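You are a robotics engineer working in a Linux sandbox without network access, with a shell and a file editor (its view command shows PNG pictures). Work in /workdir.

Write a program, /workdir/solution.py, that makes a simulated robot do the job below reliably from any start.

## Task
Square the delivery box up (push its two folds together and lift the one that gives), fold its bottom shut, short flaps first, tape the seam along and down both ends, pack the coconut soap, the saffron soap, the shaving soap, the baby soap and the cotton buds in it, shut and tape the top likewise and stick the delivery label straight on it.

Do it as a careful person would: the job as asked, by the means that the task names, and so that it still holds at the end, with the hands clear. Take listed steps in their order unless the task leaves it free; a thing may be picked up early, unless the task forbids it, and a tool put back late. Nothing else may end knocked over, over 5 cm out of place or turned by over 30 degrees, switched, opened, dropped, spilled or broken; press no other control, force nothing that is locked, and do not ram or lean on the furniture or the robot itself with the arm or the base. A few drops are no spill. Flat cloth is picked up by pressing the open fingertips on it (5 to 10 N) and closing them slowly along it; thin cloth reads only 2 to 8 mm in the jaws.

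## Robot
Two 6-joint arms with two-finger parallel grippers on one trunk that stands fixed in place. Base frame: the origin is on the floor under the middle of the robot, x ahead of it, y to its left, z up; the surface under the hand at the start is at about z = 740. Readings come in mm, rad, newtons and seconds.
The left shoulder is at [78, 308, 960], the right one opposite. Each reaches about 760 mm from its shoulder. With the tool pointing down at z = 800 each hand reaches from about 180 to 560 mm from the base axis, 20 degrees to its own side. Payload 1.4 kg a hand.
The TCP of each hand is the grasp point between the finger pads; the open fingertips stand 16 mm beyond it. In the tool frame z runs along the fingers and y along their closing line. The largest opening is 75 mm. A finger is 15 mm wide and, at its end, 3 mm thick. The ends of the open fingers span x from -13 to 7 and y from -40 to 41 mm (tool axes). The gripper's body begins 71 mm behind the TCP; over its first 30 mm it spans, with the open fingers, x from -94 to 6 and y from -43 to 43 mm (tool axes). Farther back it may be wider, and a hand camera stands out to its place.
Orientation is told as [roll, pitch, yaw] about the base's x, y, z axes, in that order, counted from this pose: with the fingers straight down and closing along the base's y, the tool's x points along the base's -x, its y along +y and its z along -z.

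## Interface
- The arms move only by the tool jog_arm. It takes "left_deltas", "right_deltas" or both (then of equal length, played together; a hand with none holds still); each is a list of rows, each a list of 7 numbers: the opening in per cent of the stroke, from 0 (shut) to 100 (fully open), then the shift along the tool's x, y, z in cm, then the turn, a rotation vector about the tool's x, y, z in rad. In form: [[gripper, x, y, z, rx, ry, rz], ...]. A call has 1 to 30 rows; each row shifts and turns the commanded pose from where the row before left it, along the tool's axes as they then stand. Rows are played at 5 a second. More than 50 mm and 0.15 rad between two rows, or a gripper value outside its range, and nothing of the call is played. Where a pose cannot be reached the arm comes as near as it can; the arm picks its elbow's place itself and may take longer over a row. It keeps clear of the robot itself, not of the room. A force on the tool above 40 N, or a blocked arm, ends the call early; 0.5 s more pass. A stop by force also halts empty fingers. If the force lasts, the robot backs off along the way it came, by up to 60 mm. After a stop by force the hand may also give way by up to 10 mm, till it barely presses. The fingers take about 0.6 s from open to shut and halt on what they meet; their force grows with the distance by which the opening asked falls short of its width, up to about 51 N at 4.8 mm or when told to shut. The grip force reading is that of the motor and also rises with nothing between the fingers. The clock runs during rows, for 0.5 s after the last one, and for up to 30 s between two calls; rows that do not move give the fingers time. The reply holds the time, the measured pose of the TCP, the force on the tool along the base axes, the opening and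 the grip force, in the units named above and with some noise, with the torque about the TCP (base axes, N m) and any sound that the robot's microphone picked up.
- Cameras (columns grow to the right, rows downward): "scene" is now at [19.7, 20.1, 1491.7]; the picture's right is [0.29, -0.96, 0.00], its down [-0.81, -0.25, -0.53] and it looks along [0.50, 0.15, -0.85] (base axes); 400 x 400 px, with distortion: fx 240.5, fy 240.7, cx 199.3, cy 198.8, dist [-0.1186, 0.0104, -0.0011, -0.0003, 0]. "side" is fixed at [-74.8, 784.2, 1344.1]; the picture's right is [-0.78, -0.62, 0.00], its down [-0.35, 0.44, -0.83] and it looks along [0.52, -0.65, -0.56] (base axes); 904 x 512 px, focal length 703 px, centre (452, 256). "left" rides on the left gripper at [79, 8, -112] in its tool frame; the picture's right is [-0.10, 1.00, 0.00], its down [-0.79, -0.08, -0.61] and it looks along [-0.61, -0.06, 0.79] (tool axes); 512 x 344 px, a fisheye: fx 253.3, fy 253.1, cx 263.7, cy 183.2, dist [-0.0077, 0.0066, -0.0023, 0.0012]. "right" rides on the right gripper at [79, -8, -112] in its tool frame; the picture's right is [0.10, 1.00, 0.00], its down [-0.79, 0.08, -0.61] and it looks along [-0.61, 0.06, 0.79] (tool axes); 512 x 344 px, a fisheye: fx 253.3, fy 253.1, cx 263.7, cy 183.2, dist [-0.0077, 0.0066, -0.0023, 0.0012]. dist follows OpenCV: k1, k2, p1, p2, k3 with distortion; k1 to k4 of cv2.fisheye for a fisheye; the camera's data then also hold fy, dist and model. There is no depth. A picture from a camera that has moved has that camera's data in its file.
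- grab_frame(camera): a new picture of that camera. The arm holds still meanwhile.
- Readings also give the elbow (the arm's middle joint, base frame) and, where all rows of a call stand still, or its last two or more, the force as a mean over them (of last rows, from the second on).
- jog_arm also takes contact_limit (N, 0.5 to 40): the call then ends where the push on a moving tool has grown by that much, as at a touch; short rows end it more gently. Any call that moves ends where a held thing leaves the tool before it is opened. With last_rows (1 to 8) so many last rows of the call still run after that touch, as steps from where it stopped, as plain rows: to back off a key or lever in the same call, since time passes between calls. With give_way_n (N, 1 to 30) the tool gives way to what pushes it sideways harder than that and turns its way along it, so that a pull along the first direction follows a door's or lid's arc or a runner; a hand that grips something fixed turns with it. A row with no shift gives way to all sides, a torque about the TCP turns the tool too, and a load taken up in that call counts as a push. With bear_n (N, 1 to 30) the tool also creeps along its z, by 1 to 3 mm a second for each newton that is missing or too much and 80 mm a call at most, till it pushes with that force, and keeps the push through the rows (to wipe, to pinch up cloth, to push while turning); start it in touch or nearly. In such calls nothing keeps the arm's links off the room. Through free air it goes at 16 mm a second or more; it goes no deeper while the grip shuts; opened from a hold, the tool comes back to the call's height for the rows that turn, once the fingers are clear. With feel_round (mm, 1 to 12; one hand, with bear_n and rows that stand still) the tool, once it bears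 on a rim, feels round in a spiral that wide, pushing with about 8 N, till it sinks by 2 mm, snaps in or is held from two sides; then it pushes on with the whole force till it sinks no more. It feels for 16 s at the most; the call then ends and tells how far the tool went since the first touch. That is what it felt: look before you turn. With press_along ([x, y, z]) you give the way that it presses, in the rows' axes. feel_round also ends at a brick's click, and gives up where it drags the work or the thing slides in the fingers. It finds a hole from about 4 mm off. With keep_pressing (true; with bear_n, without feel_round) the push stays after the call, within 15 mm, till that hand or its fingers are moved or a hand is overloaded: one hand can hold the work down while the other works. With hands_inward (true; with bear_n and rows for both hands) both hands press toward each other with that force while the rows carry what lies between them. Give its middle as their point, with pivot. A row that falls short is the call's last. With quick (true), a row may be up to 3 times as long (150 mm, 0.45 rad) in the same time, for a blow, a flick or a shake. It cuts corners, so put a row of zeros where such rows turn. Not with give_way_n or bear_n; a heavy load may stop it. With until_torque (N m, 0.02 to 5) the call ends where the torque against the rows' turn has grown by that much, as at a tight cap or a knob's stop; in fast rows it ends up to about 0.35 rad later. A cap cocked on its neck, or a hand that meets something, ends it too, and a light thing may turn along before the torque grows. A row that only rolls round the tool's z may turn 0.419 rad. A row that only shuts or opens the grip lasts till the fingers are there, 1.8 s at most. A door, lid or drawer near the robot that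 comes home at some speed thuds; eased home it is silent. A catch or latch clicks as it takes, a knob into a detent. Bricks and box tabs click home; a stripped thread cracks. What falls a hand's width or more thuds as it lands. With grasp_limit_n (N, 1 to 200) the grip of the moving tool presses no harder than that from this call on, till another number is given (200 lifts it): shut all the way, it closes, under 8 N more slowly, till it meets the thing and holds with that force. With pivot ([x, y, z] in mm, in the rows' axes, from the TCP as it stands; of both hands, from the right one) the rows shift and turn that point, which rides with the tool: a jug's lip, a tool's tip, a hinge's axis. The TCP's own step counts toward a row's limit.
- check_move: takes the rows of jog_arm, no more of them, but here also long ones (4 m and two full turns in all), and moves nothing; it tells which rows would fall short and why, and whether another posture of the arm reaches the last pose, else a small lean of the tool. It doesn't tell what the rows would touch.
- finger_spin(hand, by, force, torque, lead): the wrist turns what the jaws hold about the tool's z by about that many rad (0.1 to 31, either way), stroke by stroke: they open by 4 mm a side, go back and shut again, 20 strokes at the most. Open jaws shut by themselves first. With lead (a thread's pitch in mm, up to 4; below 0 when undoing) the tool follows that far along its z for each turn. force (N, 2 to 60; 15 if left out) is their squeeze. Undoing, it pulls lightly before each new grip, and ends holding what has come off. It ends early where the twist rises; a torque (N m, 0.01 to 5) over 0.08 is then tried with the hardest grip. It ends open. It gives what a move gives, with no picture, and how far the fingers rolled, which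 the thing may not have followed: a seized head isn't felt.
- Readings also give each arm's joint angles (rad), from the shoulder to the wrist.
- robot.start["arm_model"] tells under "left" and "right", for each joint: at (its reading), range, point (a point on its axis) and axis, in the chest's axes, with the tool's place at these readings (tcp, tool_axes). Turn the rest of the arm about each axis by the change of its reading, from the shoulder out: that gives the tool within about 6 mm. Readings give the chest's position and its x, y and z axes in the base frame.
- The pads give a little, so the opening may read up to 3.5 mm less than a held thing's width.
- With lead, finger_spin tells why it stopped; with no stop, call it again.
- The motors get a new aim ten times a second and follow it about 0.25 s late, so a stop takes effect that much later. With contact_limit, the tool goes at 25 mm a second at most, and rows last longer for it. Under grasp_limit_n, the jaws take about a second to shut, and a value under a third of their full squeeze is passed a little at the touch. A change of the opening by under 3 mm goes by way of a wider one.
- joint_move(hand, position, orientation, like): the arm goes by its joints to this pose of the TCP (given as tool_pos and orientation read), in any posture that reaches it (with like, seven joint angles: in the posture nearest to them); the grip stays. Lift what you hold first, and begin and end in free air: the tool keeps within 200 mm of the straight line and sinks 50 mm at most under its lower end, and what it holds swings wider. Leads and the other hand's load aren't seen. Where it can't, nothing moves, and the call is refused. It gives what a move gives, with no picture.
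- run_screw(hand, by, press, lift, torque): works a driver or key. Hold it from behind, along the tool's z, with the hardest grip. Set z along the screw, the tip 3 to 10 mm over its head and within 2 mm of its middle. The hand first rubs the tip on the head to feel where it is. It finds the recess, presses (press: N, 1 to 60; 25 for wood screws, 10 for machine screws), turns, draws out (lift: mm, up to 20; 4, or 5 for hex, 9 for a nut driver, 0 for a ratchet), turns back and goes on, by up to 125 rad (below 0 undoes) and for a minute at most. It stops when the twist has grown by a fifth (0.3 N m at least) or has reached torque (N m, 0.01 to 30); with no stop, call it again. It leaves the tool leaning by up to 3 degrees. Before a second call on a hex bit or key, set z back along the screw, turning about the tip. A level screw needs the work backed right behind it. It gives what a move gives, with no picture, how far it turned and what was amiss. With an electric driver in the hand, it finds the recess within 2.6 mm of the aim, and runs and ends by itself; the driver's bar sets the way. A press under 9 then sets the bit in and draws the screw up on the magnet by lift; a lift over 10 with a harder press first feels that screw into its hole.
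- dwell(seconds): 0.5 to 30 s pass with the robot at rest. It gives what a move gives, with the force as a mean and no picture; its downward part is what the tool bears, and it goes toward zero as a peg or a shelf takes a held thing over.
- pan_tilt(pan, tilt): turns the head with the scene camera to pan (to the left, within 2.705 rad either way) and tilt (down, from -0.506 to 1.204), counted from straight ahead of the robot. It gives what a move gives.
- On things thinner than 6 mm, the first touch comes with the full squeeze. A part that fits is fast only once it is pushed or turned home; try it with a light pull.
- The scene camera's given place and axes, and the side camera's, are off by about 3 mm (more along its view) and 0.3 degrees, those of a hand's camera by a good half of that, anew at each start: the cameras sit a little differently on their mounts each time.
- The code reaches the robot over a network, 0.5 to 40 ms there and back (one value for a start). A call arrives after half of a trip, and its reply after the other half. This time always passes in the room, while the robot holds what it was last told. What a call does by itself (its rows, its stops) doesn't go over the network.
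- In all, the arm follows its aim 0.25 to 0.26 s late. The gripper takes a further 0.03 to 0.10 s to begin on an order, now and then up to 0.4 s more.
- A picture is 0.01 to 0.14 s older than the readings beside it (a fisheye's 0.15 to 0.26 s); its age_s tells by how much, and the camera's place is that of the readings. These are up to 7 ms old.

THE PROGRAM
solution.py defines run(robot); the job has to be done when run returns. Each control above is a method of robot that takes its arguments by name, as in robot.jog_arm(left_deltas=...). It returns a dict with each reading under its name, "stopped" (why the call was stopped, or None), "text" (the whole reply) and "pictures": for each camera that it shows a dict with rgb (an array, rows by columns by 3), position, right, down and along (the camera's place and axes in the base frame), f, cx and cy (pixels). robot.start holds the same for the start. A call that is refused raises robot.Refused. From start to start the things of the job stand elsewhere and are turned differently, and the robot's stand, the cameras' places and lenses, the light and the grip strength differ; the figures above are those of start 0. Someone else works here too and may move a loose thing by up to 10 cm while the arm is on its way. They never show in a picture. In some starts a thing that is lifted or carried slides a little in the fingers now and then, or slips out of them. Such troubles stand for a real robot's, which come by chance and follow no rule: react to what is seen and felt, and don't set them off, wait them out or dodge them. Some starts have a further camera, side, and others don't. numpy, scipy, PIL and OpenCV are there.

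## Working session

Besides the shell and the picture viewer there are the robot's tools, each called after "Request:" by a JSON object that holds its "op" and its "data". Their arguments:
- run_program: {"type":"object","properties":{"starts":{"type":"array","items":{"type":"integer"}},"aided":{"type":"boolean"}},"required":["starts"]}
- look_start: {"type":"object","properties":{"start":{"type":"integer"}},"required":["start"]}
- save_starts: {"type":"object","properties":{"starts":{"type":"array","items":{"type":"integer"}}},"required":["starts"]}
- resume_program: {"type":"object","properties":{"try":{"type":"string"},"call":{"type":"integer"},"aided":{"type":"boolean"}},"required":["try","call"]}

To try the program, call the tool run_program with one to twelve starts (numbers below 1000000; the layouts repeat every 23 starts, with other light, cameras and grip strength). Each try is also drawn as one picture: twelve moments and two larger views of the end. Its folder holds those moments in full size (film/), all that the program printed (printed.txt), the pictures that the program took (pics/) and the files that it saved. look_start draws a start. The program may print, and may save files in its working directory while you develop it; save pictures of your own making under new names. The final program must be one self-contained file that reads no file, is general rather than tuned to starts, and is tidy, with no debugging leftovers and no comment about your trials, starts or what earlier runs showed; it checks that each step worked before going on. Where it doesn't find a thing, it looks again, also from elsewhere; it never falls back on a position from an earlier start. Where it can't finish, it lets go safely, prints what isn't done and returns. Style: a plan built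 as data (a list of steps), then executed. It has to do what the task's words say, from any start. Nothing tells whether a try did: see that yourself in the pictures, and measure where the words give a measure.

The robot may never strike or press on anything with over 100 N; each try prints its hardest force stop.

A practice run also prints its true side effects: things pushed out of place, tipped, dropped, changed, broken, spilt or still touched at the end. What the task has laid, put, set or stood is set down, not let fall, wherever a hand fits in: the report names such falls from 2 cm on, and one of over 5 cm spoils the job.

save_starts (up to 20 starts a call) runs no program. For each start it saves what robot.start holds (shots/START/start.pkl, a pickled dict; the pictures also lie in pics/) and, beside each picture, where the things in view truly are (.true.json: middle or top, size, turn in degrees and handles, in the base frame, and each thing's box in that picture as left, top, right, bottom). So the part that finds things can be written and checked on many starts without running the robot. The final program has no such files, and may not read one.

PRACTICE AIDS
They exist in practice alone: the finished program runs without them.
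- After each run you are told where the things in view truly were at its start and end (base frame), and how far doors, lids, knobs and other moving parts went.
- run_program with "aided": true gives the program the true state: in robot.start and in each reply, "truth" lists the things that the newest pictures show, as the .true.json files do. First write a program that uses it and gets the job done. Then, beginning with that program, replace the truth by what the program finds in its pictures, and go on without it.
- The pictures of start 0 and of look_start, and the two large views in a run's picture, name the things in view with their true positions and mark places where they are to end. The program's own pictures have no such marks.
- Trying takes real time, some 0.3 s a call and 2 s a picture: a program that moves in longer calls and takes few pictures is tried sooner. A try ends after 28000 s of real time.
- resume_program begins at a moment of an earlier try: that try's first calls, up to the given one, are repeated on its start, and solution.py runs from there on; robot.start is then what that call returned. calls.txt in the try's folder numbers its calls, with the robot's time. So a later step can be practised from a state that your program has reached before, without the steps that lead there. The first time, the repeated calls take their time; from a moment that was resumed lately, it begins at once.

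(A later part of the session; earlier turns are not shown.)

```bash
cd /workdir && cat src/g_job.py src/l_plan.py
```

```text
from f_things import *

# ----------------------------------------------------------------------------------------------
# Keeping track of the scene
# ----------------------------------------------------------------------------------------------

PARKED = {hand: pose((230, 520 * s, 1030), aimed(0.9 * s, 0.5)) for hand, s in SIDE.items()}
HEAD_TURNS = ((0.25, 1.05), (0.0, 0.95), (0.55, 0.95), (-0.35, 0.95))
CORNERS = np.array([(a, b, c) for a in (-1, 1) for b in (-1, 1) for c in (-1, 1)], float)
SURE = 0.55


def corners(blocks):
    return np.vstack([apply(T, CORNERS * half) for T, half in blocks])


class Box:
    """The delivery box: its middle's pose, the angle in its folds, and how far each flap is folded."""

    def __init__(self, T, corner, flaps=None):
        self.corner, self.flaps = corner, flaps or dict.fromkeys(FLAPS, 0.0)
        self.parts = carton(T, corner, self.flaps)
        lift = Z * (TABLE - corners(self.parts.values())[:, 2].min())
        self.pose = shifted(T, lift)
        self.parts = {name: (shifted(middle, lift), half) for name, (middle, half) in self.parts.items()}
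        self.blocks = list(self.parts.values())
        self.upper_end = round(T[2, 2])

    def changed(self, motion=HERE, corner=None, flaps=()):
        return Box(motion @ self.pose, self.corner if corner is None else corner, {**self.flaps, **dict(flaps)})

    def frame(self, toward=0.0):
        """A level frame at the middle, its x along the seam (of a lying box, along its axis) and near that heading."""
        yaw = heading(self.pose[:3, 0 if self.upper_end else 2])
        return pose(self.pose[:3, 3], rot(Z, toward + wrap(yaw - toward, math.pi)))

    def flap_at(self, hinge):
        frames = wall_frames(self.corner)
        return max(WALLS, key=lambda wall: (self.pose @ frames[wall])[:3, 1] @ hinge[:3, 0]), self.upper_end


def viewpoint(hand, target, azimuth, elevation, distance, roll):
    """The tool pose whose camera shows the target above the fingers."""
    away = level(azimuth * DEG) * math.cos(elevation * DEG) + Z * math.sin(elevation * DEG)
    camera = pose(target + away * distance, tool_axes(-away, -Z) @ rot(Z, roll * DEG) @ rot(X, -16 * DEG))
    return camera @ inv(CAMERA_MOUNT[hand])


class Job(Rig):
    """The robot with what it knows of the scene."""

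    def __init__(self, robot):
        super().__init__(robot)
        self.kinds, self.places, self.bench_colours = dict(KINDS), {}, {}
        self.box = None
        self.stations, self.packed, self.held = {}, {}, {}
        self.spare_map = self.gun_home = None
        self.rips = self.failures = 0

    def call(self, control, **arguments):
        reply = super().call(control, **arguments)
        for line in reply["text"].splitlines():
            if line.startswith("heard"):
                self.rips = self.rips * ("snap" not in line) + line.split("snap")[-1].count("rip")
        return reply

    def spare(self, points):
        """How far the points lie outside the part of the bench that the work needs."""
        index = np.moveaxis(points - FLOOR[0, 0], -1, 0)[:2] / CELL
        return ndimage.map_coordinates(self.spare_map, index, order=1, mode="nearest")

    def above(self, hand, T, distance, way=None):
        """A pose so far back along the fingers, or the given way, or as near to that as the arm reaches."""
        way = -T[:3, 2] if way is None else way
        inward = unit((arm_base(hand) - T[:3, 3]) * (1, 1, 0))
        poses = [shifted(T, distance * (way + pull * inward)) for pull in (0, 0.15, -0.15, 0.3, -0.3, 0.5)]
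        return max(poses, key=lambda T: min(0.04, self.arms[hand].posture_for(T)[1]))

    def eased(self, hand, T):
        """The pose, with the fingers swung away from the shoulder as far as the wrist needs it."""
        across = unit(np.cross(T[:3, 3] - arm_base(hand), Z))
        poses = [turn_about(T[:3, 3], across, swing * DEG) @ T for swing in range(0, 31, 3)]
        return max(poses, key=lambda T: min(0.1, self.arms[hand].posture_for(T)[1]))

    def look(self, *cameras):
        if set(cameras) & set(SIDE):
            self.wait(0.8)
        views = []
        for camera in cameras:
            picture = self.call("grab_frame", camera=camera)["pictures"][camera]
            views.append(Sight(picture, self, camera, self.bench_colours.get(camera)))
            self.bench_colours.setdefault(camera, views[-1].bench)
        return views

    def put(self, name, T):
        self.places[name], self.things[name] = T, placed(T, self.kinds[name].solid)

    def put_box(self, box):
        self.box, self.things["box"] = box, box.blocks
        for name, T in self.packed.items():
            self.things[name] = placed(box.pose @ T, self.kinds[name].solid)

    def beside(self, hand):
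        other = self.other(hand)
        return other.body(other.posture())

    def make_way(self, hand, poses):
        """Parks the other arm if it stands near where the hand is going."""
        arm = self.arms[hand]
        (centres, radii), (others, sizes) = arm.body(np.array([arm.posture_for(T)[0] for T in poses])), self.beside(hand)
        if (cdist(centres.reshape(-1, 3), others[0]) - np.tile(radii, len(poses))[:, None] - sizes).min() < 40:
            self.travel(**{self.other(hand).hand: PARKED[self.other(hand).hand]})

    def view_of(self, hand, target, azimuths, elevations, distances):
        """A comfortable pose from which the hand's camera has a free view of the target."""
        blocks, beside = self.blocks(), self.beside(hand)

        def score(values, floor):
            T = viewpoint(hand, target, *values)
            return min(30, self.ease(hand, [T], blocks, STROKE, beside, floor)) - abs(values[3]) / 30

        low, high = np.transpose([azimuths, elevations, distances, (-110, 110)])
        ease, values = best_choice(score, low, high, [(low + high) / 2], tries=250, enough=28)
        if ease < 5:
            raise Trouble(f"the {hand} camera has no place to look from")
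        return viewpoint(hand, target, *values)

    def stand_back(self, *hands):
        """Draws the hands back to either side of the box, their cameras toward it."""
        target = self.box.pose[:3, 3] + Z * 10
        self.travel(**{hand: self.view_of(hand, target, sorted(SIDE[hand] * vec(65, 135)), (32, 56), (370, 450))
                       for hand in hands})

    def watch_box(self, *hands):
        self.stand_back(*hands or SIDE)
        return self.look("scene", *hands or SIDE)

    def see_box(self, views=None, loose=(), rigid=False):
        """Brings the box's pose, its corner and the loose flaps up to date; returns how far it was off."""
        views, box, screens = views or self.watch_box(), self.box, self.blocks(["box"])

        def shaped(values):
            motion = pose((*values[:2], 0)) @ turn_about(box.pose[:3, 3], Z, values[2])
            return box.changed(motion, max(FLAT, values[3]), zip(loose, values[4:]))

        def shape(values):
            return shaped(values).blocks

        def fitted(values):
            values, share = settle(views, shape, values, spread, "card", screens, (9, 5, 3, 2))
            for index, flap in [*enumerate(loose, 4)] * 2:
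                others = [part for name, part in shaped(values).parts.items() if name != flap]
                trials = [np.r_[values[:index], fold * DEG, values[index + 1:]] for fold in range(-9, 90, 3)]
                values = max(trials, key=lambda trial: rim_share(views, shaped(trial).parts[flap], others)
                             - 0.12 * math.tanh(3 * abs(trial[index] - expected[index])))
            if loose:
                values, share = settle(views, shape, values, spread, "card", screens, (5, 2))
            return (share + contrast(views, shape(values), "card", screens)[0]) / 2, values

        expected = np.r_[0, 0, 0, box.corner, [box.flaps[flap] for flap in loose]]
        spread = np.r_[15, 15, 0.2, 1e-4 if rigid else 0.2, np.full(len(loose), 0.01)]
        score, values = fitted(expected)
        for within, yaws, skews in ((36, 12, 12), (132, 48, 36)):
            if score < 0.7:
                seeds = [np.r_[0, 0, yaw * DEG, box.corner + skew * DEG, expected[4:]] for yaw in range(-yaws, yaws + 1, 12)
                         for skew in ([0] if rigid else range(-skews, 13, 12))]
                found = fitted(search(views, shape, seeds, "card", screens, within, 12)[1])
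                score, values = max((score, values), found, key=merit)
        self.note("box", score, values)
        if score < SURE:
            raise Trouble("the box does not look as it should")
        self.put_box(shaped(values))
        return np.linalg.norm(values[:3] * (1, 1, 100))

    def note(self, *words):
        pass

    def free_bench(self, name):
        """Where on the bench a thing may be: beside the other known things, and not far from the box."""
        others = self.blocks([name, "table"])
        return ((self.ground.inside(FLOOR) > 0) & (block_distance(others, FLOOR + 25 * Z) > 0)
                & (np.abs(FLOOR[..., 1] - self.box.pose[1, 3]) < 560))

    def locate(self, name, views, kinds=None):
        """Finds a thing in the views; where they leave doubt, looks again from elsewhere."""
        screens, where = self.blocks([name]), self.free_bench(name)
        middle = self.box.pose[:3, 3] * (1, 1, 0) + Z * (TABLE + 25)
        spots = [middle + (x, y, 0) for y in (250, -230, 0) for x in (120, -80)]
        for attempt in range(2 * len(spots) + 1):
            results = [(*kind.find(views, screens, where), kind) for kind in kinds or [self.kinds[name]]]
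            T, score, kind = max(results, key=lambda result: result[1])
            self.note(name, score, T)
            if score > SURE + 0.05 and len(nearest_views(views, apply(T, kind.patch), screens)) > 1:
                self.kinds[name] = kind
                return self.put(name, T)
            target = apply(T, kind.patch) if attempt % 2 == 0 and score > 0.3 else spots[attempt // 2 % len(spots)]
            hand = "left" if target[1] > 0 else "right"
            bearing = heading(arm_base(hand) - target) / DEG
            try:
                self.travel(**{hand: self.view_of(hand, target, (bearing - 100, bearing + 100), (50, 88), (260, 400))})
                views = views + self.look(hand)
            except Trouble:
                continue
        raise Trouble(f"the {name} is nowhere to be seen")


def varied_views(job, hand, target, count):
    """Poses that show the target, as unlike in posture as can be."""
    arm, blocks, beside, pool = job.arms[hand], job.blocks(), job.beside(hand), []
    for _ in range(8000):
        T = viewpoint(hand, target, *job.random.uniform((0, 40, 290, -180), (360, 88, 420, 180)))
        if len(pool) < 25 * count and job.ease(hand, [T], blocks, STROKE, beside, 15) > 15 and T[2, 3] > TABLE + 130:
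            pool.append(arm.posture_for(T)[0])
    if len(pool) < count:
        raise Trouble(f"the {hand} camera has no place to look from")
    pool = np.array(pool)
    chosen = [pool[np.abs(pool - pool.mean(0)).sum(1).argmin()]]
    while len(chosen) < count:
        chosen.append(pool[cdist(pool, chosen).min(1).argmax()])
    return [arm.pose_for(posture) for posture in sorted(chosen, key=lambda posture: posture[5])]


def find_flat_box(job):
    for pan, tilt in HEAD_TURNS:
        job.call("pan_tilt", pan=pan, tilt=tilt)
        views = job.look("scene")
        T, score = KINDS["box"].find(views, count=3)
        if score > SURE:
            job.put_box(Box(T @ LYING, FLAT))
            return views
    raise Trouble("the flat box is nowhere to be seen")


def map_bench(job, views):
    job.ground = Ground(views)
    job.things["room"] = job.ground.beyond
    if "board" not in job.things:
        T, score = KINDS["board"].find(views[:1], job.box.blocks, job.free_bench("board"), 2)
        if score > SURE:
            job.put("board", T)
    job.ground.map_clutter(views, job.blocks(["table", "trunk", "room"]))


def survey(job):
    """Finds the box, learns each arm's errors from views of it, and finds the other things."""
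    job.travel(**PARKED)
    views = find_flat_box(job)
    map_bench(job, views)
    for hand, arm in job.arms.items():
        own = []
        for T in varied_views(job, hand, job.box.pose[:3, 3], 8):
            job.travel(**{hand: T})
            own += job.look(hand)
        job.travel(**{hand: PARKED[hand]})
        if job.see_box(job.look("scene"), rigid=True) > 4:
            raise Trouble("the box moved while it was looked at")
        share = calibrate(arm, own, job.box.blocks)
        arm.aim = Aim(arm.tool())
        job.note(hand, share, arm.zeros / DEG)
        if share < SURE:
            raise Trouble(f"the {hand} camera's views do not agree")
        views += own
    for name in ("feeder", "gun", *GOODS):
        job.locate(name, views)
    job.gun_home = job.places["gun"]
    map_bench(job, views)
from k_label import *

# ----------------------------------------------------------------------------------------------
# Choosing where on the bench each part of the job is done
# ----------------------------------------------------------------------------------------------

ON_FLAPS, ON_BOTTOM = Z * (HALF_HEIGHT["front"] + FLAP), Z * LID


def squaring_needs(job, F):
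    pitch = squaring_pitch(job, F)
    stages = [at_folds(F, pitch, 0, 0, 0, -3, 13), at_folds(F, pitch, *OPENING[-1])]
    return [(hand, aims, 0, None) for hand, aims in both(stages).items()]


def laying_needs(job, F):
    T = shifted(F, Z * (WIDTH / 2 + 10))
    stages = [at_walls(USUAL_HOLD, T, END + out) for out in (0, 20)]
    return [(hand, aims, STROKE, None) for hand, aims in both(stages).items()]


def standing_needs(job, F):
    stages = [at_walls(USUAL_HOLD, shifted(F, ON_FLAPS) @ pose(R=rot(Z, -SQUARE) @ rot(Y, SQUARE)), END + 20)]
    return [(hand, aims, STROKE, None) for hand, aims in both(stages).items()] + folding_needs(F, SHORT, (-22, 117))


def folding_needs(F, sides, folds):
    return [(hand, [on_flap(H, fold) for fold in folds], 50, None) for rise in (ON_FLAPS, ON_BOTTOM)
            for hand, H in facing_hinges(shifted(F, rise), sides).items()]


def taping_needs(job, F):
    spots = ((FAR, WALL_LOW, 0, 9), (FAR, LID + 20, 0, 10), (NEAR, 105, 0, 30), (NEAR, WALL_LOW, 0, 25))
    aims = [rolling(shifted(F, rise), GUN_GRASP, *spot) for rise in (ON_FLAPS, ON_BOTTOM) for spot in spots]
    backing = [(hand, [under_hinge(H, 22)], 50, None) for hand, H in facing_hinges(shifted(F, ON_BOTTOM), LONG).items()]
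    return [("right", aims, 24, carried_balls(job, "gun", GUN_GRASP))] + backing + folding_needs(F, LONG, (-22, 90))


def packing_needs(job, F):
    ways = [slot_way(F, size_of(job, name), slot) for name, slot in SLOTS.items()]
    return [("left", [Aim(T @ grasp) for way, grasp in ways for T in way[2::3]], 40, None)]


# For each station: what the hands need there, half the floor that the box takes (along x and y), how much of that
# may overhang the bench, and the best and the farthest allowed x, y and yaw.
STATIONS = {
    "taping": (taping_needs, (135, 80), 40, (440, 110, 0), (90, 110, 12)),
    "folding": (standing_needs, (125, 125), 55, (400, 80, 90), (110, 130, 10)),
    "packing": (packing_needs, (125, 125), 65, (400, 110, 70), (110, 140, 30)),
    "laying": (laying_needs, (125, 110), 45, (400, 100, 0), (130, 150, 15)),
    "squaring": (squaring_needs, (122, 171), 35, (400, 100, 0), (170, 170, 25)),
}
ROUND = ("squaring", "laying", "folding", "taping", "packing", "folding")


def floor_taken(F, half, height=250):
    return [block(F, (-half[0], -half[1], 20), (half[0], half[1], height))]


def choose_station(job, name):
    needs, half, overhang, best, span = STATIONS[name]
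    solids = job.blocks(["box", "table", *GOODS])
    goods = [lattice(job.things[good], 30) for good in GOODS if good in job.places]
    now, right = job.box.frame(), job.arms["right"]
    lean = gun_lean(job, job.gun_home, GUN_GRASP, job.blocks(["box", "gun", *GOODS]))
    at_gun = right.body(right.posture_for(leaning(job.gun_home, GUN_GRASP, lean, lean))[0], 48)

    def score(values, floor):
        F = flat_pose(values[0], values[1], values[2] * DEG)
        taken = floor_taken(F, half, 150)
        points = lattice(taken, 45)
        cost = np.abs(values - best) @ (0.02, 0.02, 0.1) + sum(block_distance(taken, good).min() < 15 for good in goods)
        if name == "squaring":
            cost += 0.03 * np.linalg.norm((F - now)[:2, 3]) + 5 * apart(F, now)[1]
        worst = min(16, block_distance(solids, points).min(), job.clutter(points).min(), job.ground.inside(points).min() + overhang + 16)
        if name == "taping":
            worst = min(worst, (block_distance(floor_taken(F, (END, WIDTH / 2), 215), at_gun[0]) - at_gun[1]).min() - 10)
        for hand, aims, gap, carried in needs(job, F) if worst - cost > floor else ():
            if worst - cost > floor:
                job.arms[hand].carry(balls=carried)
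                worst = min(worst, job.ease(hand, aims, solids, gap, None, floor + cost, FIXED["table"]))
                job.arms[hand].carry()
        return worst - cost

    seeds = [best, (*now[:2, 3], heading(now[:3, 0]) / DEG)]
    ease, values = best_choice(score, vec(*best) - span, vec(*best) + span, seeds, 250, 15.5)
    job.note("station", name, ease, values)
    job.stations[name] = flat_pose(values[0], values[1], values[2] * DEG)


def plan_stations(job):
    """Chooses the stations, and maps how far each spot of the bench lies from all that they need."""
    low = np.zeros(FLOOR.shape[:2], np.uint8)
    for name, (needs, half, *_) in STATIONS.items():
        choose_station(job, name)
        for hand, aims, gap, carried in needs(job, job.stations[name]):
            arm = job.arms[hand]
            arm.carry(balls=carried)
            centres, radii = arm.body(np.array([arm.posture_for(aim.pose)[0] for aim in aims]), gap)
            for centre, radius in zip(centres.reshape(-1, 3), np.tile(radii, len(aims))):
                if centre[2] - radius < TABLE + 62:
                    cell = ((centre - FLOOR[0, 0]) / CELL).round().astype(int)
                    cv2.circle(low, (int(cell[1]), int(cell[0])), round(radius / CELL), 1, -1)
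            arm.carry()
        low |= block_distance(floor_taken(job.stations[name], half), FLOOR + 30 * Z) < 0
    for first, second in zip(ROUND, ROUND[1:]):
        for centre in np.linspace(job.stations[first][:3, 3], job.stations[second][:3, 3], 5):
            low |= np.linalg.norm(FLOOR - centre, axis=-1) < 130
    job.spare_map = CELL * ndimage.distance_transform_edt(low == 0) - 10


def make_room(job):
    """Moves the packets that stand where the box or the hands will be."""
    for name in GOODS:
        if name not in job.packed and (name not in job.places or job.spare(lattice(job.things[name])).min() < 0):
            move_packet(job, name)


# ----------------------------------------------------------------------------------------------
# The steps
# ----------------------------------------------------------------------------------------------

def square_box(job):
    for _ in range(3):
        job.see_box()
        if job.box.corner > 72 * DEG:
            return
        if job.box.corner < 10 * DEG:
            slide_flat_box(job, job.stations["squaring"])
        square_up(job, job.stations["laying"])
    raise Trouble("the box does not stay open")


def turn_up(job, end, station):
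    """Rolls the box over till that end is up."""
    while job.box.upper_end != end:
        tip_forward(job, job.stations[station])
        job.see_box(rigid=end == TOP)


def fold_short_flaps(job):
    F = bring_box(job, job.stations["folding"])
    fold_flaps(job, facing_hinges(F, SHORT), *((117, 7, 20, 75) if job.packed else (145, 7, 12, 86)))
    if see_flaps(job)[0].min() < 60:
        raise Trouble("a short flap does not stay down")


def tuck_short_flaps(job):
    """Over the goods the short flaps cannot be bent far enough to stay level, so a long flap is laid on them."""
    trap_short_flaps(job, bring_box(job, job.stations["folding"]))
    if see_flaps(job)[1].max() < 22:
        raise Trouble("the long flap does not stay over the short ones")


def fold_long_flaps(job):
    front_toward = SIDE[label_approach(job)[0]] * Y if job.packed else None
    hinges = facing_hinges(bring_box(job, job.stations["taping"], front_toward), LONG)
    folds = {hand: job.box.flaps[job.box.flap_at(H)] / DEG for hand, H in hinges.items()}
    if abs(folds["left"] - folds["right"]) > 20:
        fold_flaps(job, hinges, 70, 14, 10, 38, backing=max(folds, key=folds.get))
        see_flaps(job)
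    fold_flaps(job, facing_hinges(job.box.frame(), LONG), 90, 14, 20, 53)
    if see_flaps(job)[1].min() < 38:
        raise Trouble("a long flap does not stay down")


def stand_clear(job):
    job.travel(**PARKED)


def taping_steps(end):
    return [(f"tape the {end} seam down its far end", tape_far_end),
            (f"tape the {end} seam along", tape_top),
            (f"tape the {end} seam down its near end", tape_near_end),
            ("put the tape gun back", put_gun_back)]


PLAN = [
    ("find the things", survey),
    ("choose where to work", plan_stations),
    ("make room", make_room),
    ("square the box up", square_box),
    ("stand the box bottom up", turn_up, BOTTOM, "folding"),
    ("fold the bottom's short flaps", fold_short_flaps),
    ("fold the bottom's long flaps", fold_long_flaps),
    *taping_steps("bottom"),
    ("turn the box over", turn_up, TOP, "taping"),
    *[(f"pack the {name}", pack, name) for name in SLOTS],
    ("fold the top's short flaps", fold_short_flaps),
    ("tuck the top's short flaps under", tuck_short_flaps),
    ("fold the top's long flaps", fold_long_flaps),
    *taping_steps("top"),
    ("stick the label on", stick_label),
    ("check the label", check_label),
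    ("take the hands clear", stand_clear),
]


def let_go(job):
    """Takes the pushes off, opens the fingers that carry nothing, and draws the hands back."""
    for hand, arm in job.arms.items():
        if hand in job.held and job.held[hand][0] != "label" and arm.gap < 10:
            del job.held[hand]
            arm.carry()
    job.follow(**{hand: arm.tool() for hand, arm in job.arms.items()})
    for hand, arm in job.arms.items():
        if hand not in job.held and arm.opening < arm.gap - 0.8:
            job.grip(**{hand: min(STROKE, arm.gap + 14)})
        if job.room(hand, arm.posture(), job.blocks()).min() < 12:
            job.follow(6, **{hand: job.above(hand, arm.aim.pose, 40, Z if hand in job.held else None)})


def recover(job):
    """After a step has gone wrong: frees the hands, puts a held packet down and looks at the box again."""
    let_go(job)
    for hand, (name, grasp) in list(job.held.items()):
        if name in GOODS:
            put_aside(job, hand, parking_spot(job, hand, name, grasp)[1])
    if job.stations:
        see_flaps(job) if job.box.upper_end else job.see_box()


def attempt(job, step, arguments, tries=4):
    for job.failures in range(tries):
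        try:
            if job.failures:
                recover(job)
            return step(job, *arguments)
        except (Trouble, job.robot.Refused) as trouble:
            job.note("TROUBLE", trouble)
            if job.failures == tries - 1:
                raise


def run(robot):
    job = Job(robot)
    for index, (_, step, *arguments) in enumerate(PLAN):
        try:
            attempt(job, step, arguments)
        except (Trouble, robot.Refused) as trouble:
            print(f"Stopped because {trouble}. Not done: {'; '.join(words for words, *_ in PLAN[index:])}.")
            for last in (recover, put_gun_back, stand_clear):
                with contextlib.suppress(Trouble, robot.Refused):
                    last(job)
            return
```

```bash
cd /workdir && cat src/j_tape.py
```

```text
from i_goods import *

# ----------------------------------------------------------------------------------------------
# Taping
# ----------------------------------------------------------------------------------------------

GUN_GRASP = GUN_LYING @ pose((-48, -17.5, -5), tool_axes(-Z, -Y))
GUN_WEIGHT, GUN_CENTRE, GUN_SAG = 3.9, vec(33, 3, 27), vec(0, 0, 5.5)
ROLLER, ROLLER_RADIUS = vec(141, -50, 29), 12.5
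END, LID = LENGTH / 2 + CARD, HALF_HEIGHT["front"] + CARD / 2
FAR, TOP_FACE, NEAR = X, Z, -X
WALL_HIGH, WALL_LOW, SEAM_END = 38.0, 6.0, 93.0
TAPE_PER_RIP = 17.0
FLANK = vec(7, 0, -8)


def rolling(F, grasp, face, place, press=0.0, out=0.0):
    """The aim that has the gun's roller on a face of the box, at a height on a wall or an x on the top."""
    spot = vec(place, 0, LID) if face is TOP_FACE else face * END + Z * place
    pitch = (np.interp(place, (20, 75), (86, 74)) if face is FAR else np.interp(spot[0], (-END, 15, END), (47, 86, 72))) * DEG
    gun = F @ pose(spot + GUN_SAG + face * (ROLLER_RADIUS + out), rot(Y, pitch) @ np.column_stack([X, Z, -Y])) @ pose(-ROLLER)
    return Aim(gun @ grasp, -press * F[:3, :3] @ face, apply(inv(grasp), ROLLER))


def leaning(place, grasp, lean, loose):
    """The tool's pose when it leans about the handle, by `loose` against the gun and by the rest with it."""
    edge = vec(0, -math.copysign(63, lean), 0)
    return place @ turn_about(edge, X, lean - loose) @ grasp @ pose(R=rot(X, loose))


def gun_lean(job, place, grasp, blocks):
    """How far the hand has to lean about the handle to reach the gun there."""
    def score(lean):
        T = leaning(place, grasp, lean, lean)
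        poses = [T, T @ pose((0, 0, -45)), leaning(place, grasp, lean, lean / 2), leaning(place, grasp, lean, 0)]
        return min(5, job.ease("right", poses, blocks, 40)) - 5 * abs(lean)

    return max(np.arange(-20, 62, 2) * DEG, key=score)


def take_gun(job):
    """Grips the gun's handle; the gun comes round square to the jaws as they shut."""
    def choose():
        return "right", GUN_GRASP @ pose(R=rot(X, gun_lean(job, job.places["gun"], GUN_GRASP, job.blocks(["gun"])))), 48

    if "right" in job.held:
        return
    arm, left_at = job.arms["right"], job.places.get("gun")
    reach_for(job, "gun", choose)
    if left_at is not None and apart(left_at, job.places["gun"])[0] > 20:
        job.gun_home = job.places["gun"]
    job.note("gun lean", gun_lean(job, job.places["gun"], GUN_GRASP, job.blocks(["gun"])) / DEG)
    job.grip(right=0)
    if not 18 < arm.gap < 40:
        raise Trouble("the fingers missed the tape gun's handle")
    hold(job, "right", "gun", GUN_GRASP, GUN_WEIGHT, GUN_CENTRE)
    job.follow(right=[job.above("right", arm.aim.pose, rise, Z) for rise in (15, 100)])
    job.note("gun gap", arm.gap)


def lay_gun_down(job):
    """Stands the gun on its edge, and lets it roll flat between the loosening jaws."""
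    arm, grasp = job.arms["right"], job.held["right"][1]
    balls, arm.carried = arm.carried, None
    lean = gun_lean(job, job.gun_home, grasp, job.blocks())
    arm.carried = balls
    on_edge = leaning(job.gun_home, grasp, lean, 0)
    job.travel(right=job.above("right", on_edge, 90, Z))
    job.arrive(right=shifted(on_edge, 3 * Z))
    arm.carry()
    job.follow(right=on_edge)
    del job.held["right"]
    for loose in np.linspace(0, lean, int(abs(lean) / (14 * DEG)) + 1)[1:]:
        job.open_to(right=22 * math.cos(loose) + 26 * abs(math.sin(loose)))
        job.follow(4, right=leaning(job.gun_home, grasp, lean, loose))
    job.grip(right=48)
    job.put("gun", job.gun_home)
    job.follow(right=job.above("right", arm.aim.pose, 90))
    job.grip(right=STROKE)
    still_there(job, "right", "gun")


def put_gun_back(job):
    for _ in range(3):
        if "right" in job.held:
            lay_gun_down(job)
        if "gun" not in job.places:
            look_anew(job, "gun")
        if max(vec(*apart(job.places["gun"], job.gun_home)) / (30, 18 * DEG)) < 1:
            return
        take_gun(job)
    raise Trouble("the tape gun is not back in its place")


def plan_helper(job, gun_aims, aim_for, low, high, gap, touched=()):
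    """The best of a family of aims for the left hand, which keep clear of the right arm with the gun."""
    right, blocks = job.arms["right"], job.blocks(["box"])
    centres, radii = right.body(np.array([right.posture_for(aim.pose)[0] for aim in gun_aims]))
    beside = centres, np.tile(radii, len(gun_aims))

    def score(values, floor):
        return job.ease("left", [aim_for(values), aim_for(values, 25)], blocks, gap, beside, floor, touched)

    ease, values = best_choice(score, low, high, tries=200, enough=25)
    job.note("helper", ease, values)
    if ease < 0:
        raise Trouble("the left hand has no room to steady the box")
    return lambda *arguments: aim_for(values, *arguments)


def roll_along(job, F, grasp, face, start, end, steady=None):
    """Rolls the tape on from start to end, and tells whether it was heard to come off all the way."""
    def step(place, press, out=0.0):
        job.feel(right=rolling(F, grasp, face, place, press, out), **({"left": steady(0, press)} if steady else {}))
        return (apply(inv(F) @ job.arms["right"].tool() @ inv(grasp), ROLLER) - GUN_SAG)[0 if face is TOP_FACE else 2]

    job.rips, needed = 0, 1 + round(abs(end - start) / TAPE_PER_RIP)
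    for _ in range(3):
        if abs(step(start, 0, 4) - start) < 2:
            break
    step(start, 2)
    for place in [*np.linspace(start, end, int(abs(end - start) / 6) + 2), *(end + np.sign(end - start) * vec(1, 3))]:
        reached = step(place, 5 + job.failures)
        job.note("|", f"{reached:.0f}:{job.rips}")
        if job.rips >= needed and abs(reached - end) < 10:
            step(reached, 5)
            break
    return job.rips >= needed


def tape_far_end(job):
    """Lays the tape up the far wall, with the left fingertips behind the near wall."""
    def backing(values, out=0.0, force=0.0):
        R = aimed(*values * DEG)
        reach = ((SHUT_FINGERS[:, :3] - TIP) @ R[0] + SHUT_FINGERS[:, 3]).max()
        return tip_at(apply(F, (-END - reach - out, 0, 22)), F[:3, :3] @ R, force * F[:3, 0])

    F, grasp = ready_to_tape(job)
    steady = plan_helper(job, [rolling(F, grasp, FAR, z) for z in (WALL_LOW, WALL_HIGH)], backing, (-70, 35, -90), (10, 75, 90), 0)
    job.open_to(left=0)
    job.travel(right=rolling(F, grasp, FAR, WALL_HIGH, 0, 18), left=steady(25))
    job.arrive(right=rolling(F, grasp, FAR, WALL_LOW, 0, 9), left=steady(1))
    laid = roll_along(job, F, grasp, FAR, WALL_LOW, WALL_HIGH, steady)
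    job.follow(6, right=[rolling(F, grasp, FAR, WALL_HIGH, 0, out) for out in (0, 14)], left=[steady(0), steady(25)])
    if not laid:
        raise Trouble("too little tape came off on the far wall")


def ready_to_tape(job):
    """Takes the gun if need be; returns the box's frame, and the usual grasp shifted to where the roller truly is."""
    for _ in range(3):
        under_way = "right" in job.held and not job.failures
        take_gun(job)
        F, arm = job.box.frame(), job.arms["right"]
        if apart(arm.aim.pose, rolling(F, GUN_GRASP, TOP_FACE, 0).pose)[1] > 50 * DEG:
            job.travel(right=rolling(F, GUN_GRASP, FAR, WALL_HIGH, 0, 25))
        views = job.look("scene", *SIDE) if under_way else job.watch_box("left") + job.look("right")
        job.see_box(views[:2], rigid=True)
        grasp = see_hold(job, "right", views)
        if apart(grasp, GUN_GRASP)[1] < 9 * DEG:
            return job.box.frame(), shifted(GUN_GRASP, ROLLER - apply(GUN_GRASP @ inv(grasp), ROLLER))
        put_gun_back(job)
    raise Trouble("the tape gun does not stay straight in the fingers")


def tape_top(job):
    """Lays the tape along the seam; the left hand holds the flaps shut till the tape does."""
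    def holding(values, out=0.0, force=0.0):
        spot = (values[0], 0, LID + 2.4 * out + 7 * math.sin(values[2] * DEG))
        return tip_at(apply(F, spot), F[:3, :3] @ aimed(*values[1:] * DEG), -Z * (18 if force else 0))

    F, grasp = ready_to_tape(job)
    steady = plan_helper(job, [rolling(F, grasp, TOP_FACE, x) for x in (END, 20)], holding, (-65, -30, 20), (-50, 0, 45), 56)
    job.open_to(left=56)
    job.travel(left=steady(25))
    for out in (16, 12, 8, 5, 2, 0):
        job.feel(left=steady(out), right=rolling(F, grasp, FAR, LID + 20 - out, 0, 12))
    job.follow(left=steady(0, 1))
    job.note("flaps held", apply(inv(F), job.arms["left"].tip()), job.arms["left"].push())
    job.put_box(job.box.changed(flaps={(wall, job.box.upper_end): SQUARE for wall in WALLS}))
    job.feel(12, right=rolling(F, grasp, TOP_FACE, SEAM_END + 3, 0, 9))
    laid = roll_along(job, F, grasp, TOP_FACE, SEAM_END, 26, steady)
    job.follow(left=[steady(0), steady(25)])
    if laid:
        job.stand_back("left")
        laid = roll_along(job, F, grasp, TOP_FACE, 9, -SEAM_END)
    job.follow(6, right=[shifted(job.arms["right"].aim.pose, out * Z) for out in (0, 14 if laid else 50)])
    if not laid:
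        raise Trouble("too little tape came off along the seam")


def tape_near_end(job):
    """Lays the tape down the near wall, with the left fingers' flank on the far edge, and tears it off."""
    def hooking(values, out=0.0, force=0.0):
        R = F[:3, :3] @ rot(Y, -values[0] * DEG)
        T = pose(apply(F, (END - 2.6, 0, LID - 2.4)) + out * R[:, 0], R @ rot(X, -values[1] * DEG) @ aimed(0, 0, values[2] * DEG))
        return Aim(T @ pose(-FLANK), -R[:, 0] * force / math.cos(values[0] * DEG), FLANK)

    F, grasp = ready_to_tape(job)
    gun_aims = [rolling(F, grasp, TOP_FACE, -SEAM_END, 0, 14), rolling(F, grasp, NEAR, WALL_HIGH), rolling(F, grasp, NEAR, WALL_LOW)]
    steady = plan_helper(job, gun_aims, hooking, (15, -10, -30), (45, 55, 30), 0, job.box.blocks)
    job.open_to(left=0)
    job.travel(left=steady(25))
    job.feel(12, right=rolling(F, grasp, NEAR, LID + 24, 0, 12))
    job.arrive(right=rolling(F, grasp, NEAR, WALL_HIGH, 0, 9), left=steady(0))
    laid = roll_along(job, F, grasp, NEAR, WALL_HIGH, WALL_LOW, steady)
    job.follow(6, right=[rolling(F, grasp, NEAR, WALL_LOW, 0, out) for out in (0, 25)], left=[steady(0), steady(25)])
    job.follow(right=rolling(F, grasp, NEAR, 105, 0, 30))
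    if not laid:
        raise Trouble("too little tape came off on the near wall")
```

```bash
cd /workdir && cat src/h_box.py
```

```text
from g_job import *

# ----------------------------------------------------------------------------------------------
# Squaring, moving and turning the box
# ----------------------------------------------------------------------------------------------

SQUARE = 90 * DEG
# The angle in the folds, the front wall's slope (both in degrees), the squeeze, and the height above the bench.
OPENING = ((10, 0, 21, 0), (20, 0, 19, 0), (30, 2, 14, 0), (45, 7, 9, 0), (60, 15, 7, 0), (75, 25, 5, 0),
           (90, 35, 4, 0), (105, 45, 4, 0), (120, 56, 4, 0), (138, 69, 6, 0))
LAYING_DOWN = ((130, 60, 3, 11), (122, 45, 2, 11), (115, 30, 1.5, 9), (108, 16, 1, 5), (100, 5, 1, 3), (95, 0, 0.5, 3),
               (90, 0, 0, 3))
USUAL_HOLD = (10, 25, 71, 58, -1, 56, 48, -1)


def both(ways):
    """Turns a list of aims by hand into a list of aims for each hand."""
    return {hand: [way[hand] for way in ways] for hand in ways[0]}


def at_folds(F, pitch, corner, slope, squeeze=0.0, lift=0.0, out=0.0):
    """Aims that put the shut fingertips at the two folds of the box, which lies round the x axis of F."""
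    left = LENGTH * vec(0, math.cos(slope * DEG), math.sin(slope * DEG))
    right = WIDTH * vec(0, -math.cos((corner - slope) * DEG), math.sin((corner - slope) * DEG))
    foot = vec(0, -(left + right)[1] / 2, TABLE - F[2, 3] + 2.5 + lift + 7 * math.sin(pitch))
    aims = {}
    for (hand, s), fold in zip(SIDE.items(), (left, right)):
        tilt = np.interp(fold[2] + corner / 3, (30, 150), (15, 45)) * DEG
        R = rot(X, -s * tilt) @ aimed(0, max(pitch, np.interp(fold[2], (100, 200), (0, 0.2))))
        aims[hand] = tip_at(apply(F, foot + fold + s * out * Y), F[:3, :3] @ R, F[:3, :3] @ unit(right - left) * s * squeeze)
    return aims


def squaring_pitch(job, F):
    """The least forward lean of the hands with which they reach the folds all the way."""
    for pitch in np.arange(0, 31, 5) * DEG:
        ways = [at_folds(F, pitch, *stage) for stage in (OPENING[0], OPENING[-1], LAYING_DOWN[-1])]
        if all(job.arms[hand].posture_for(aim.pose)[1] > 0.15 for way in ways for hand, aim in way.items()):
            break
    return pitch


def slide_flat_box(job, goal):
    """Presses on the flat box with both hands and slides it to the goal."""
    def pressing(values, F, height=0.0, force=0.0):
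        return {hand: tip_at(apply(F, (x, y * s, TABLE - F[2, 3] + 13 + height)), F[:3, :3] @ aimed(0, lean * DEG), -force * Z)
                for (hand, s), (x, y, lean) in zip(SIDE.items(), np.reshape(values, (2, 3)))}

    def score(values, floor):
        ways = both([pressing(values, F, 25) for F in (start, goal)])
        return min(job.ease(hand, aims, job.blocks(["box"]), 40, floor=floor) for hand, aims in ways.items())

    for _ in range(4):
        start = job.box.frame()
        goal = pose((*goal[:2, 3], start[2, 3]), goal[:3, :3])
        if max(vec(*apart(start, goal)) / (8, 3 * DEG)) < 1:
            return
        values = best_choice(score, (-45, 85, 0) * 2, (45, 140, 40) * 2, [(0, 115, 10) * 2], 200, 20)[1]
        job.open_to(left=40, right=40)
        job.travel(**pressing(values, start, 25))
        job.follow(6, **both([pressing(values, start), pressing(values, start, 0, 6)]))
        job.follow(8, 0.04, **both([pressing(values, blend(start, goal, s), 0, 6) for s in (0.25, 0.5, 0.75, 1)]))
        job.feel(**pressing(values, goal, 0, 6))
        job.follow(**both([pressing(values, goal), pressing(values, goal, 30)]))
        job.put_box(job.box.changed(goal @ inv(start)))
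        job.see_box(rigid=True)
    raise Trouble("the flat box does not slide")


def square_up(job, goal):
    """Pushes the two folds together, bends them well past square so that they stay, and lays the tube down."""
    F = job.box.frame()
    pitch, corner = squaring_pitch(job, F), job.box.corner / DEG if job.box.corner > 5 * DEG else 1.5

    def aims(*stage, out=0.0):
        found = at_folds(F, pitch, *stage, out=out)
        return {hand: Aim(shifted(aim.pose, Z * errors[hand]), aim.push) for hand, aim in found.items()}

    def held_apart():
        """How much farther apart the fingertips are than they should be."""
        tips, wanted = zip(*((arm.tip(), apply(arm.aim.pose, TIP)) for arm in job.arms.values()))
        return math.dist(*tips) - math.dist(*wanted)

    errors = dict.fromkeys(SIDE, 0.0)
    job.open_to(left=0, right=0)
    job.travel(**aims(corner, 0, 0, 25, out=11))
    if corner < 10:
        touching = {hand: Aim(shifted(aim.pose, Z * (TABLE + 7 * math.sin(pitch) - apply(aim.pose, TIP)[2])), -5 * Z)
                    for hand, aim in aims(corner, 0, out=11).items()}
        job.follow(5, **touching)
        errors = {hand: np.clip((job.arms[hand].tip() - apply(aim.pose, TIP))[2], -4, 4) for hand, aim in touching.items()}
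        job.note("bench", errors)
    job.arrive(**aims(corner, 0, out=11))
    job.follow(4, **both([aims(corner, 0), aims(corner, 0, 9 if corner < 30 else 3)]))
    for angle, slope, squeeze, lift in [stage for stage in OPENING[:-1] if stage[0] > corner]:
        for more in (0, 3, 6, 9, 12):
            job.follow(8, 0.04, **aims(angle, slope, min(25, squeeze + more), lift))
            job.note("opened", angle, held_apart(), job.arms["left"].push(), job.arms["right"].push())
            if held_apart() < 6:
                break
        if not -30 < held_apart() < 14:
            raise Trouble("the folds did not give")
    job.follow(8, 0.04, **aims(*OPENING[-1]))
    job.wait(20)
    job.follow(8, 0.04, **aims(*OPENING[-1][:3], 12))
    F = flat_pose(*goal[:2, 3], heading(goal[:3, 0]), F[2, 3])
    pitch = squaring_pitch(job, F)
    job.follow(8, 0.04, **aims(*OPENING[-1][:3], 12))
    job.follow(8, 0.04, **both([aims(*stage) for stage in LAYING_DOWN] + [aims(90, 0, 0, 12, out=25)]))
    job.put_box(Box(F @ LYING, SQUARE))


def at_walls(values, T, half_width, squeeze=0.0):
    """Aims for the open fingertips on a box's sides; values are the spot (x, z) and each hand's pitch, tilt and roll."""
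    aims = {}
    for (hand, s), (pitch, tilt, roll) in zip(SIDE.items(), (values[2:5], values[5:])):
        R = rot(Y, -pitch * DEG) @ rot(X, -s * tilt * DEG) @ aimed(0, 0, math.copysign(SQUARE, roll))
        spot = vec(values[0], s * (half_width + 7 * math.cos(tilt * DEG)), values[1])
        aims[hand] = tip_at(apply(T, spot), T[:3, :3] @ R, -s * squeeze * T[:3, 1])
    return aims


def tip_forward(job, goal):
    """Holds the box between both hands and rolls it a quarter turn away from the robot, onto the goal."""
    box, blocks = job.box, job.blocks(["box"])
    F = box.frame()
    spots = apply(inv(F), corners(box.blocks))
    start, half = F @ pose((spots.min(0) + spots.max(0)) / 2), np.ptp(spots, axis=0) / 2
    wall = min((LENGTH / 2, WIDTH / 2), key=lambda inner: abs(inner - half[1])) + CARD
    end = flat_pose(*goal[:2, 3], wrap(heading(goal[:3, 0]), SQUARE)) @ pose(R=rot(Y, SQUARE))

    def midway(share, lift=0.0):
        T = blend(start, end, share)
        return shifted(T, Z * (TABLE + lift - corners([(T, half)])[:, 2].min()))

    def holding(values, T, out=0.0, squeeze=0.0):
        return at_walls(values, T, wall + out, squeeze)

    def score(values, floor):
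        worst = 25
        for T, out in stages:
            for hand, aim in holding(values, T, out).items():
                if worst > floor:
                    worst = min(worst, job.ease(hand, [aim], blocks, STROKE, None, floor, [(T, half)]))
        return worst - np.hypot(*values[:2]) / 10

    stages = [(midway(0, 8), 20), (midway(1, 8), 20), (midway(0), 0), (midway(1), 0), (midway(0.5, 12), 0)]
    ease, values = best_choice(score, (-25, -25) + (-20, 35, -1) * 2, (25, 25) + (110, 70, 1) * 2,
                               [USUAL_HOLD] + [(0, 0, 55, 55, a, 55, 55, b) for a in (-1, 1) for b in (-1, 1)], 700, 20)
    job.note("tip", ease, values)
    if ease < 0:
        raise Trouble("the hands have no room to turn the box")
    job.open_to(left=STROKE, right=STROKE)
    job.travel(**holding(values, midway(0, 5), 20))
    job.follow(6, **both([holding(values, midway(0)), holding(values, midway(0), 0, 6)]))
    job.follow(12, **both([holding(values, midway(share, 12), 0, 6) for share in np.linspace(0, 1, 13)]))
    job.follow(6, **both([holding(values, midway(1), 0, 6), holding(values, midway(1)), holding(values, midway(1, 5), 20)]))
    job.put_box(box.changed(midway(1) @ inv(start)))


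def hinge(F, side):
    """The crease of an upper flap, its x inward; the short flaps are the even sides."""
    inner, wall = (WIDTH, "front") if side % 2 else (LENGTH, "right")
    return F @ pose(R=rot(Z, side * SQUARE)) @ pose((-(inner + CARD) / 2, 0, HALF_HEIGHT[wall]))


def pinching(along, lean, roll, fold=0.0):
    """The tool's pose on a flap's rim, counted from the flap's hinge."""
    return pose(R=rot(Y, fold)) @ pose((0, along, 58), rot(X, lean * DEG) @ aimed(0, 0, math.copysign(SQUARE, roll)))


def best_pinch(job, hand, side, frames):
    """The easiest pinch on the flap at that side for taking the box through the frames."""
    blocks, fold = job.blocks(["box"]), job.box.flaps[job.box.flap_at(hinge(frames[0], side))]

    def score(values, floor):
        poses = [hinge(F, side) @ pinching(*values, fold) for F in frames]
        poses += [poses[0] @ pose((0, 0, -40)), poses[-1] @ pose((0, 0, -40))]
        return min(30, job.ease(hand, poses, blocks, 40, floor=floor)) - abs(values[0]) / 10 - 10 * abs(fold)

    ease, values = best_choice(score, (-25, -60, -1), (25, 60, 1), [(0, 0, -1), (0, 0, 1)], 70, 28)
    return ease, hinge(HERE, side) @ pinching(*values, fold)


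def pinch(job, **poses):
    """Shuts the fingers on the flaps at these poses."""
    job.open_to(**dict.fromkeys(poses, 40))
    job.travel(**{hand: T @ pose((0, 0, -42)) for hand, T in poses.items()})
    job.arrive(**poses)
    job.grip(**dict.fromkeys(poses, 0))
    if not all(1.0 < job.arms[hand].gap < 6 for hand in poses):
        raise Trouble("the fingers missed the flap")


def unpinch(job, *hands):
    job.grip(**dict.fromkeys(hands, 30))
    job.follow(**{hand: job.arms[hand].aim.pose @ pose((0, 0, -42)) for hand in hands})


def swing_box(job, goal, front_toward=None):
    """Takes the standing box by a long flap and brings its seam onto the goal's x axis, or else half way there."""
    box, start, options = job.box, job.box.frame(), []
    for share in (1, 0.5):
        for half_turns in (0, 1) if max(options, default=[0], key=merit)[0] < 5 else ():
            end = flat_pose(*goal[:2, 3], heading(goal[:3, 0]) + half_turns * math.pi, start[2, 3])
            front = -(end @ inv(start) @ box.pose)[:3, 1]
            if apart(start, end)[1] < 115 * DEG if front_toward is None else front @ front_toward > 0:
                frames = [blend(start, end, share * s) for s in (0, 0.5, 1)]
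                options += [(*best_pinch(job, hand, side, frames), hand, frames) for hand in SIDE for side in LONG]
    ease, grasp, hand, frames = max(options, key=merit)
    end = frames[-1]
    job.note("swing", [round(option[0]) for option in options], hand)
    if ease < 0:
        raise Trouble("no hand reaches a flap to turn the box by")
    job.make_way(hand, [F @ grasp @ pose((0, 0, back)) for F in frames for back in (0, -42)])
    pinch(job, **{hand: start @ grasp})
    lift = 3 if job.packed else 14
    job.follow(12, 0.07, **{hand: [shifted(blend(start, end, s), Z * lift) @ grasp for s in np.linspace(0, 1, 10)]})
    job.arrive(**{hand: end @ grasp})
    job.put_box(box.changed(end @ inv(start)))
    unpinch(job, hand)


def true_up(job):
    """Takes the standing tube by two facing flaps and shifts them till its corners are square."""
    box = job.box
    true = box.changed(corner=SQUARE + (SQUARE - box.corner) / 4)
    F = box.frame()
    sides = sorted(range(4), key=lambda side: -hinge(F, side)[1, 3])[::3]
    starts, ends = {}, {}
    for hand, side in zip(SIDE, sides):
        wall = box.flap_at(hinge(F, side))[0]
        ends[hand] = F @ best_pinch(job, hand, side, [F])[1]
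        starts[hand] = box.parts[wall][0] @ inv(box.changed(corner=SQUARE).parts[wall][0]) @ ends[hand]
        ends[hand] = true.parts[wall][0] @ inv(box.parts[wall][0]) @ starts[hand]
    pinch(job, **starts)
    job.follow(4, 0.03, **ends)
    job.arrive(**ends)
    job.wait(2)
    job.put_box(box.changed(corner=SQUARE))
    unpinch(job, *SIDE)


def bring_box(job, goal, front_toward=None):
    """Sees to it that the standing box is square and on the goal."""
    for _ in range(6):
        F = job.box.frame(heading(goal[:3, 0]))
        if np.linalg.norm((F - goal)[:2, 3]) > 15 or apart(F, goal)[1] > 6 * DEG:
            swing_box(job, goal, front_toward)
        elif abs(job.box.corner - SQUARE) > 4 * DEG and max(job.box.flaps.values()) < 20 * DEG:
            true_up(job)
        else:
            return F
        see_flaps(job)
    raise Trouble("the box does not stand as it should")


# ----------------------------------------------------------------------------------------------
# Folding the flaps
# ----------------------------------------------------------------------------------------------

SHORT, LONG = (0, 2), (1, 3)
JAMMED = 11.0
SHUT_FINGERS = hand_balls(0)[:2 * len(FINGER_BALLS)]


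def see_flaps(job):
    """Looks at the box; returns the upper flaps' folds in degrees, the short flaps' and the long flaps'."""
    end = job.box.upper_end
    job.see_box(loose=[(wall, end) for wall in WALLS if job.box.flaps[wall, end] < SQUARE])
    return [vec(*(job.box.flaps[wall, end] for wall in pair)) / DEG for pair in (WALLS[1::2], WALLS[::2])]


def facing_hinges(F, sides):
    return dict(zip(SIDE, sorted((hinge(F, side) for side in sides), key=lambda H: -H[1, 3])))


def flap_normal(H, fold):
    return H[:3, :3] @ rot(Y, fold * DEG) @ X


def on_flap(H, fold, force=0.0):
    """The aim that lays the open fingertips on the outside of a flap at that fold."""
    R = H[:3, :3] @ aimed(0, np.interp(fold, (0, 90, 141), (60, 45, 36)) * DEG)
    normal, along = flap_normal(H, fold), flap_normal(H, fold - 90)
    balls = (SHUT_FINGERS[:, :3] - TIP) @ R.T
    depth = (balls @ normal + SHUT_FINGERS[:, 3])[balls @ along + 52 < FLAP + 3].max()
    return tip_at(H[:3, 3] + along * 52 - normal * (depth + CARD / 2), R, normal * force)


def under_hinge(H, out=0.0, force=0.0):
    """The aim that puts the open fingertips against the wall, just below a flap's crease."""
    return tip_at(apply(H, (-CARD / 2 - 5 - out, 0, -9)), H[:3, :3] @ aimed(0, 45 * DEG), force * H[:3, 0])


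def fold_flaps(job, hinges, deepest, hardest, seconds, rest, backing=None):
    """Folds flaps and holds them till their creases set. The pushes cancel: a hand folds the facing flap or backs the wall."""
    def aims(fold):
        found = {hand: on_flap(hinges[hand], fold, force) for hand, force in forces.items()}
        if backing:
            found[backing] = under_hinge(hinges[backing], max(0, -fold), sum(forces.values()) * math.cos(fold * DEG))
        return found

    forces = {hand: 0.0 for hand in SIDE if hand != backing}
    flaps = {hand: job.box.flap_at(hinges[hand]) for hand in forces}
    job.open_to(left=50, right=50)
    job.travel(**aims(-22))
    for fold in np.linspace(0, deepest, round(deepest / 13) + 1):
        job.follow(6, **aims(fold))
        for hand, flap in flaps.items():
            touching = fold > job.box.flaps[flap] / DEG - 6
            forces[hand] = np.clip(job.arms[hand].push() @ flap_normal(hinges[hand], fold), 3 * touching, hardest)
    short = max(job.arms[hand].shortfall() @ flap_normal(hinges[hand], deepest) for hand in flaps)
    job.note("short by", short, forces)
    if short < JAMMED:
        job.wait(seconds)
    forces = dict.fromkeys(forces, 0.0)
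    job.follow(8, **both([aims(fold) for fold in np.linspace(deepest - 25, -15 if backing else 25, 4)]))
    job.put_box(job.box.changed(flaps=dict.fromkeys(flaps.values(), rest * DEG)))
    if short >= JAMMED:
        raise Trouble("the flaps jam")


def trap_short_flaps(job, F):
    """Presses both short flaps down with one hand while the other folds a long flap over them."""
    blocks, options = job.blocks(["box"]), []

    def folding(H, end, values, fold):
        return H @ pinching(88 * end, -end * values[0], values[1], fold * DEG)

    def pressing(H, values, height, force=0.0):
        spot = (WIDTH + CARD - values[3], 0, height + 7 * math.sin(values[2] * DEG) - 2)
        return tip_at(apply(H, spot), H[:3, :3] @ aimed(math.pi, values[2] * DEG), -force * Z)

    def score(values, floor):
        worst = job.ease(helper.hand, [pressing(H, values, 0), pressing(H, values, 30)], blocks, STROKE, floor=floor)
        if worst <= floor:
            return worst
        facing = [block(H, (WIDTH + 1, -100, -100), (WIDTH + 6, 100, FLAP)), block(H, (0, -103, -100), (WIDTH, 103, -2))]
        worst = min(worst, 15 + job.ease(helper.hand, [pressing(H, values, 0)], facing[:1], STROKE))
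        beside = helper.body(helper.posture_for(pressing(H, values, 0).pose)[0], STROKE)
        poses = [folding(H, end, values, fold) for fold in (0, 35, 70)]
        return min(worst, job.ease(hand, poses, blocks, 30, beside, floor, facing))

    for hand in SIDE:
        for H in (hinge(F, side) for side in LONG):
            helper, end = job.other(hand), np.sign(H[:3, 1] @ (arm_base(hand) - F[:3, 3]))
            options.append((*best_choice(score, (30, -1, 10, 35), (90, 1, 35, 62), tries=150), hand, helper.hand, H, end))
    ease, values, hand, helper, H, end = max(options, key=merit)
    job.note("trap", [round(option[0]) for option in options], values)
    if ease < 0:
        raise Trouble("the hands have no room to hold the short flaps down")
    job.open_to(**{helper: STROKE})
    job.travel(**{helper: pressing(H, values, 35)})
    job.follow(6, **{helper: pressing(H, values, -4, 8)})
    pinch(job, **{hand: folding(H, end, values, job.box.flaps[job.box.flap_at(H)] / DEG)})
    for fold in range(10, 71, 10):
        job.feel(**{hand: folding(H, end, values, fold)})
    job.wait(12)
    job.follow(**{hand: [folding(H, end, values, fold) for fold in (60, 50, 40)]})
    trapped = {job.box.flap_at(hinge(F, side)): 85 * DEG for side in SHORT}
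    job.put_box(job.box.changed(flaps={job.box.flap_at(H): 38 * DEG, **trapped}))
    job.grip(**{hand: 20})
    job.follow(**{hand: job.arms[hand].aim.pose @ pose((0, 0, -45)), helper: pressing(H, values, 35)})
```

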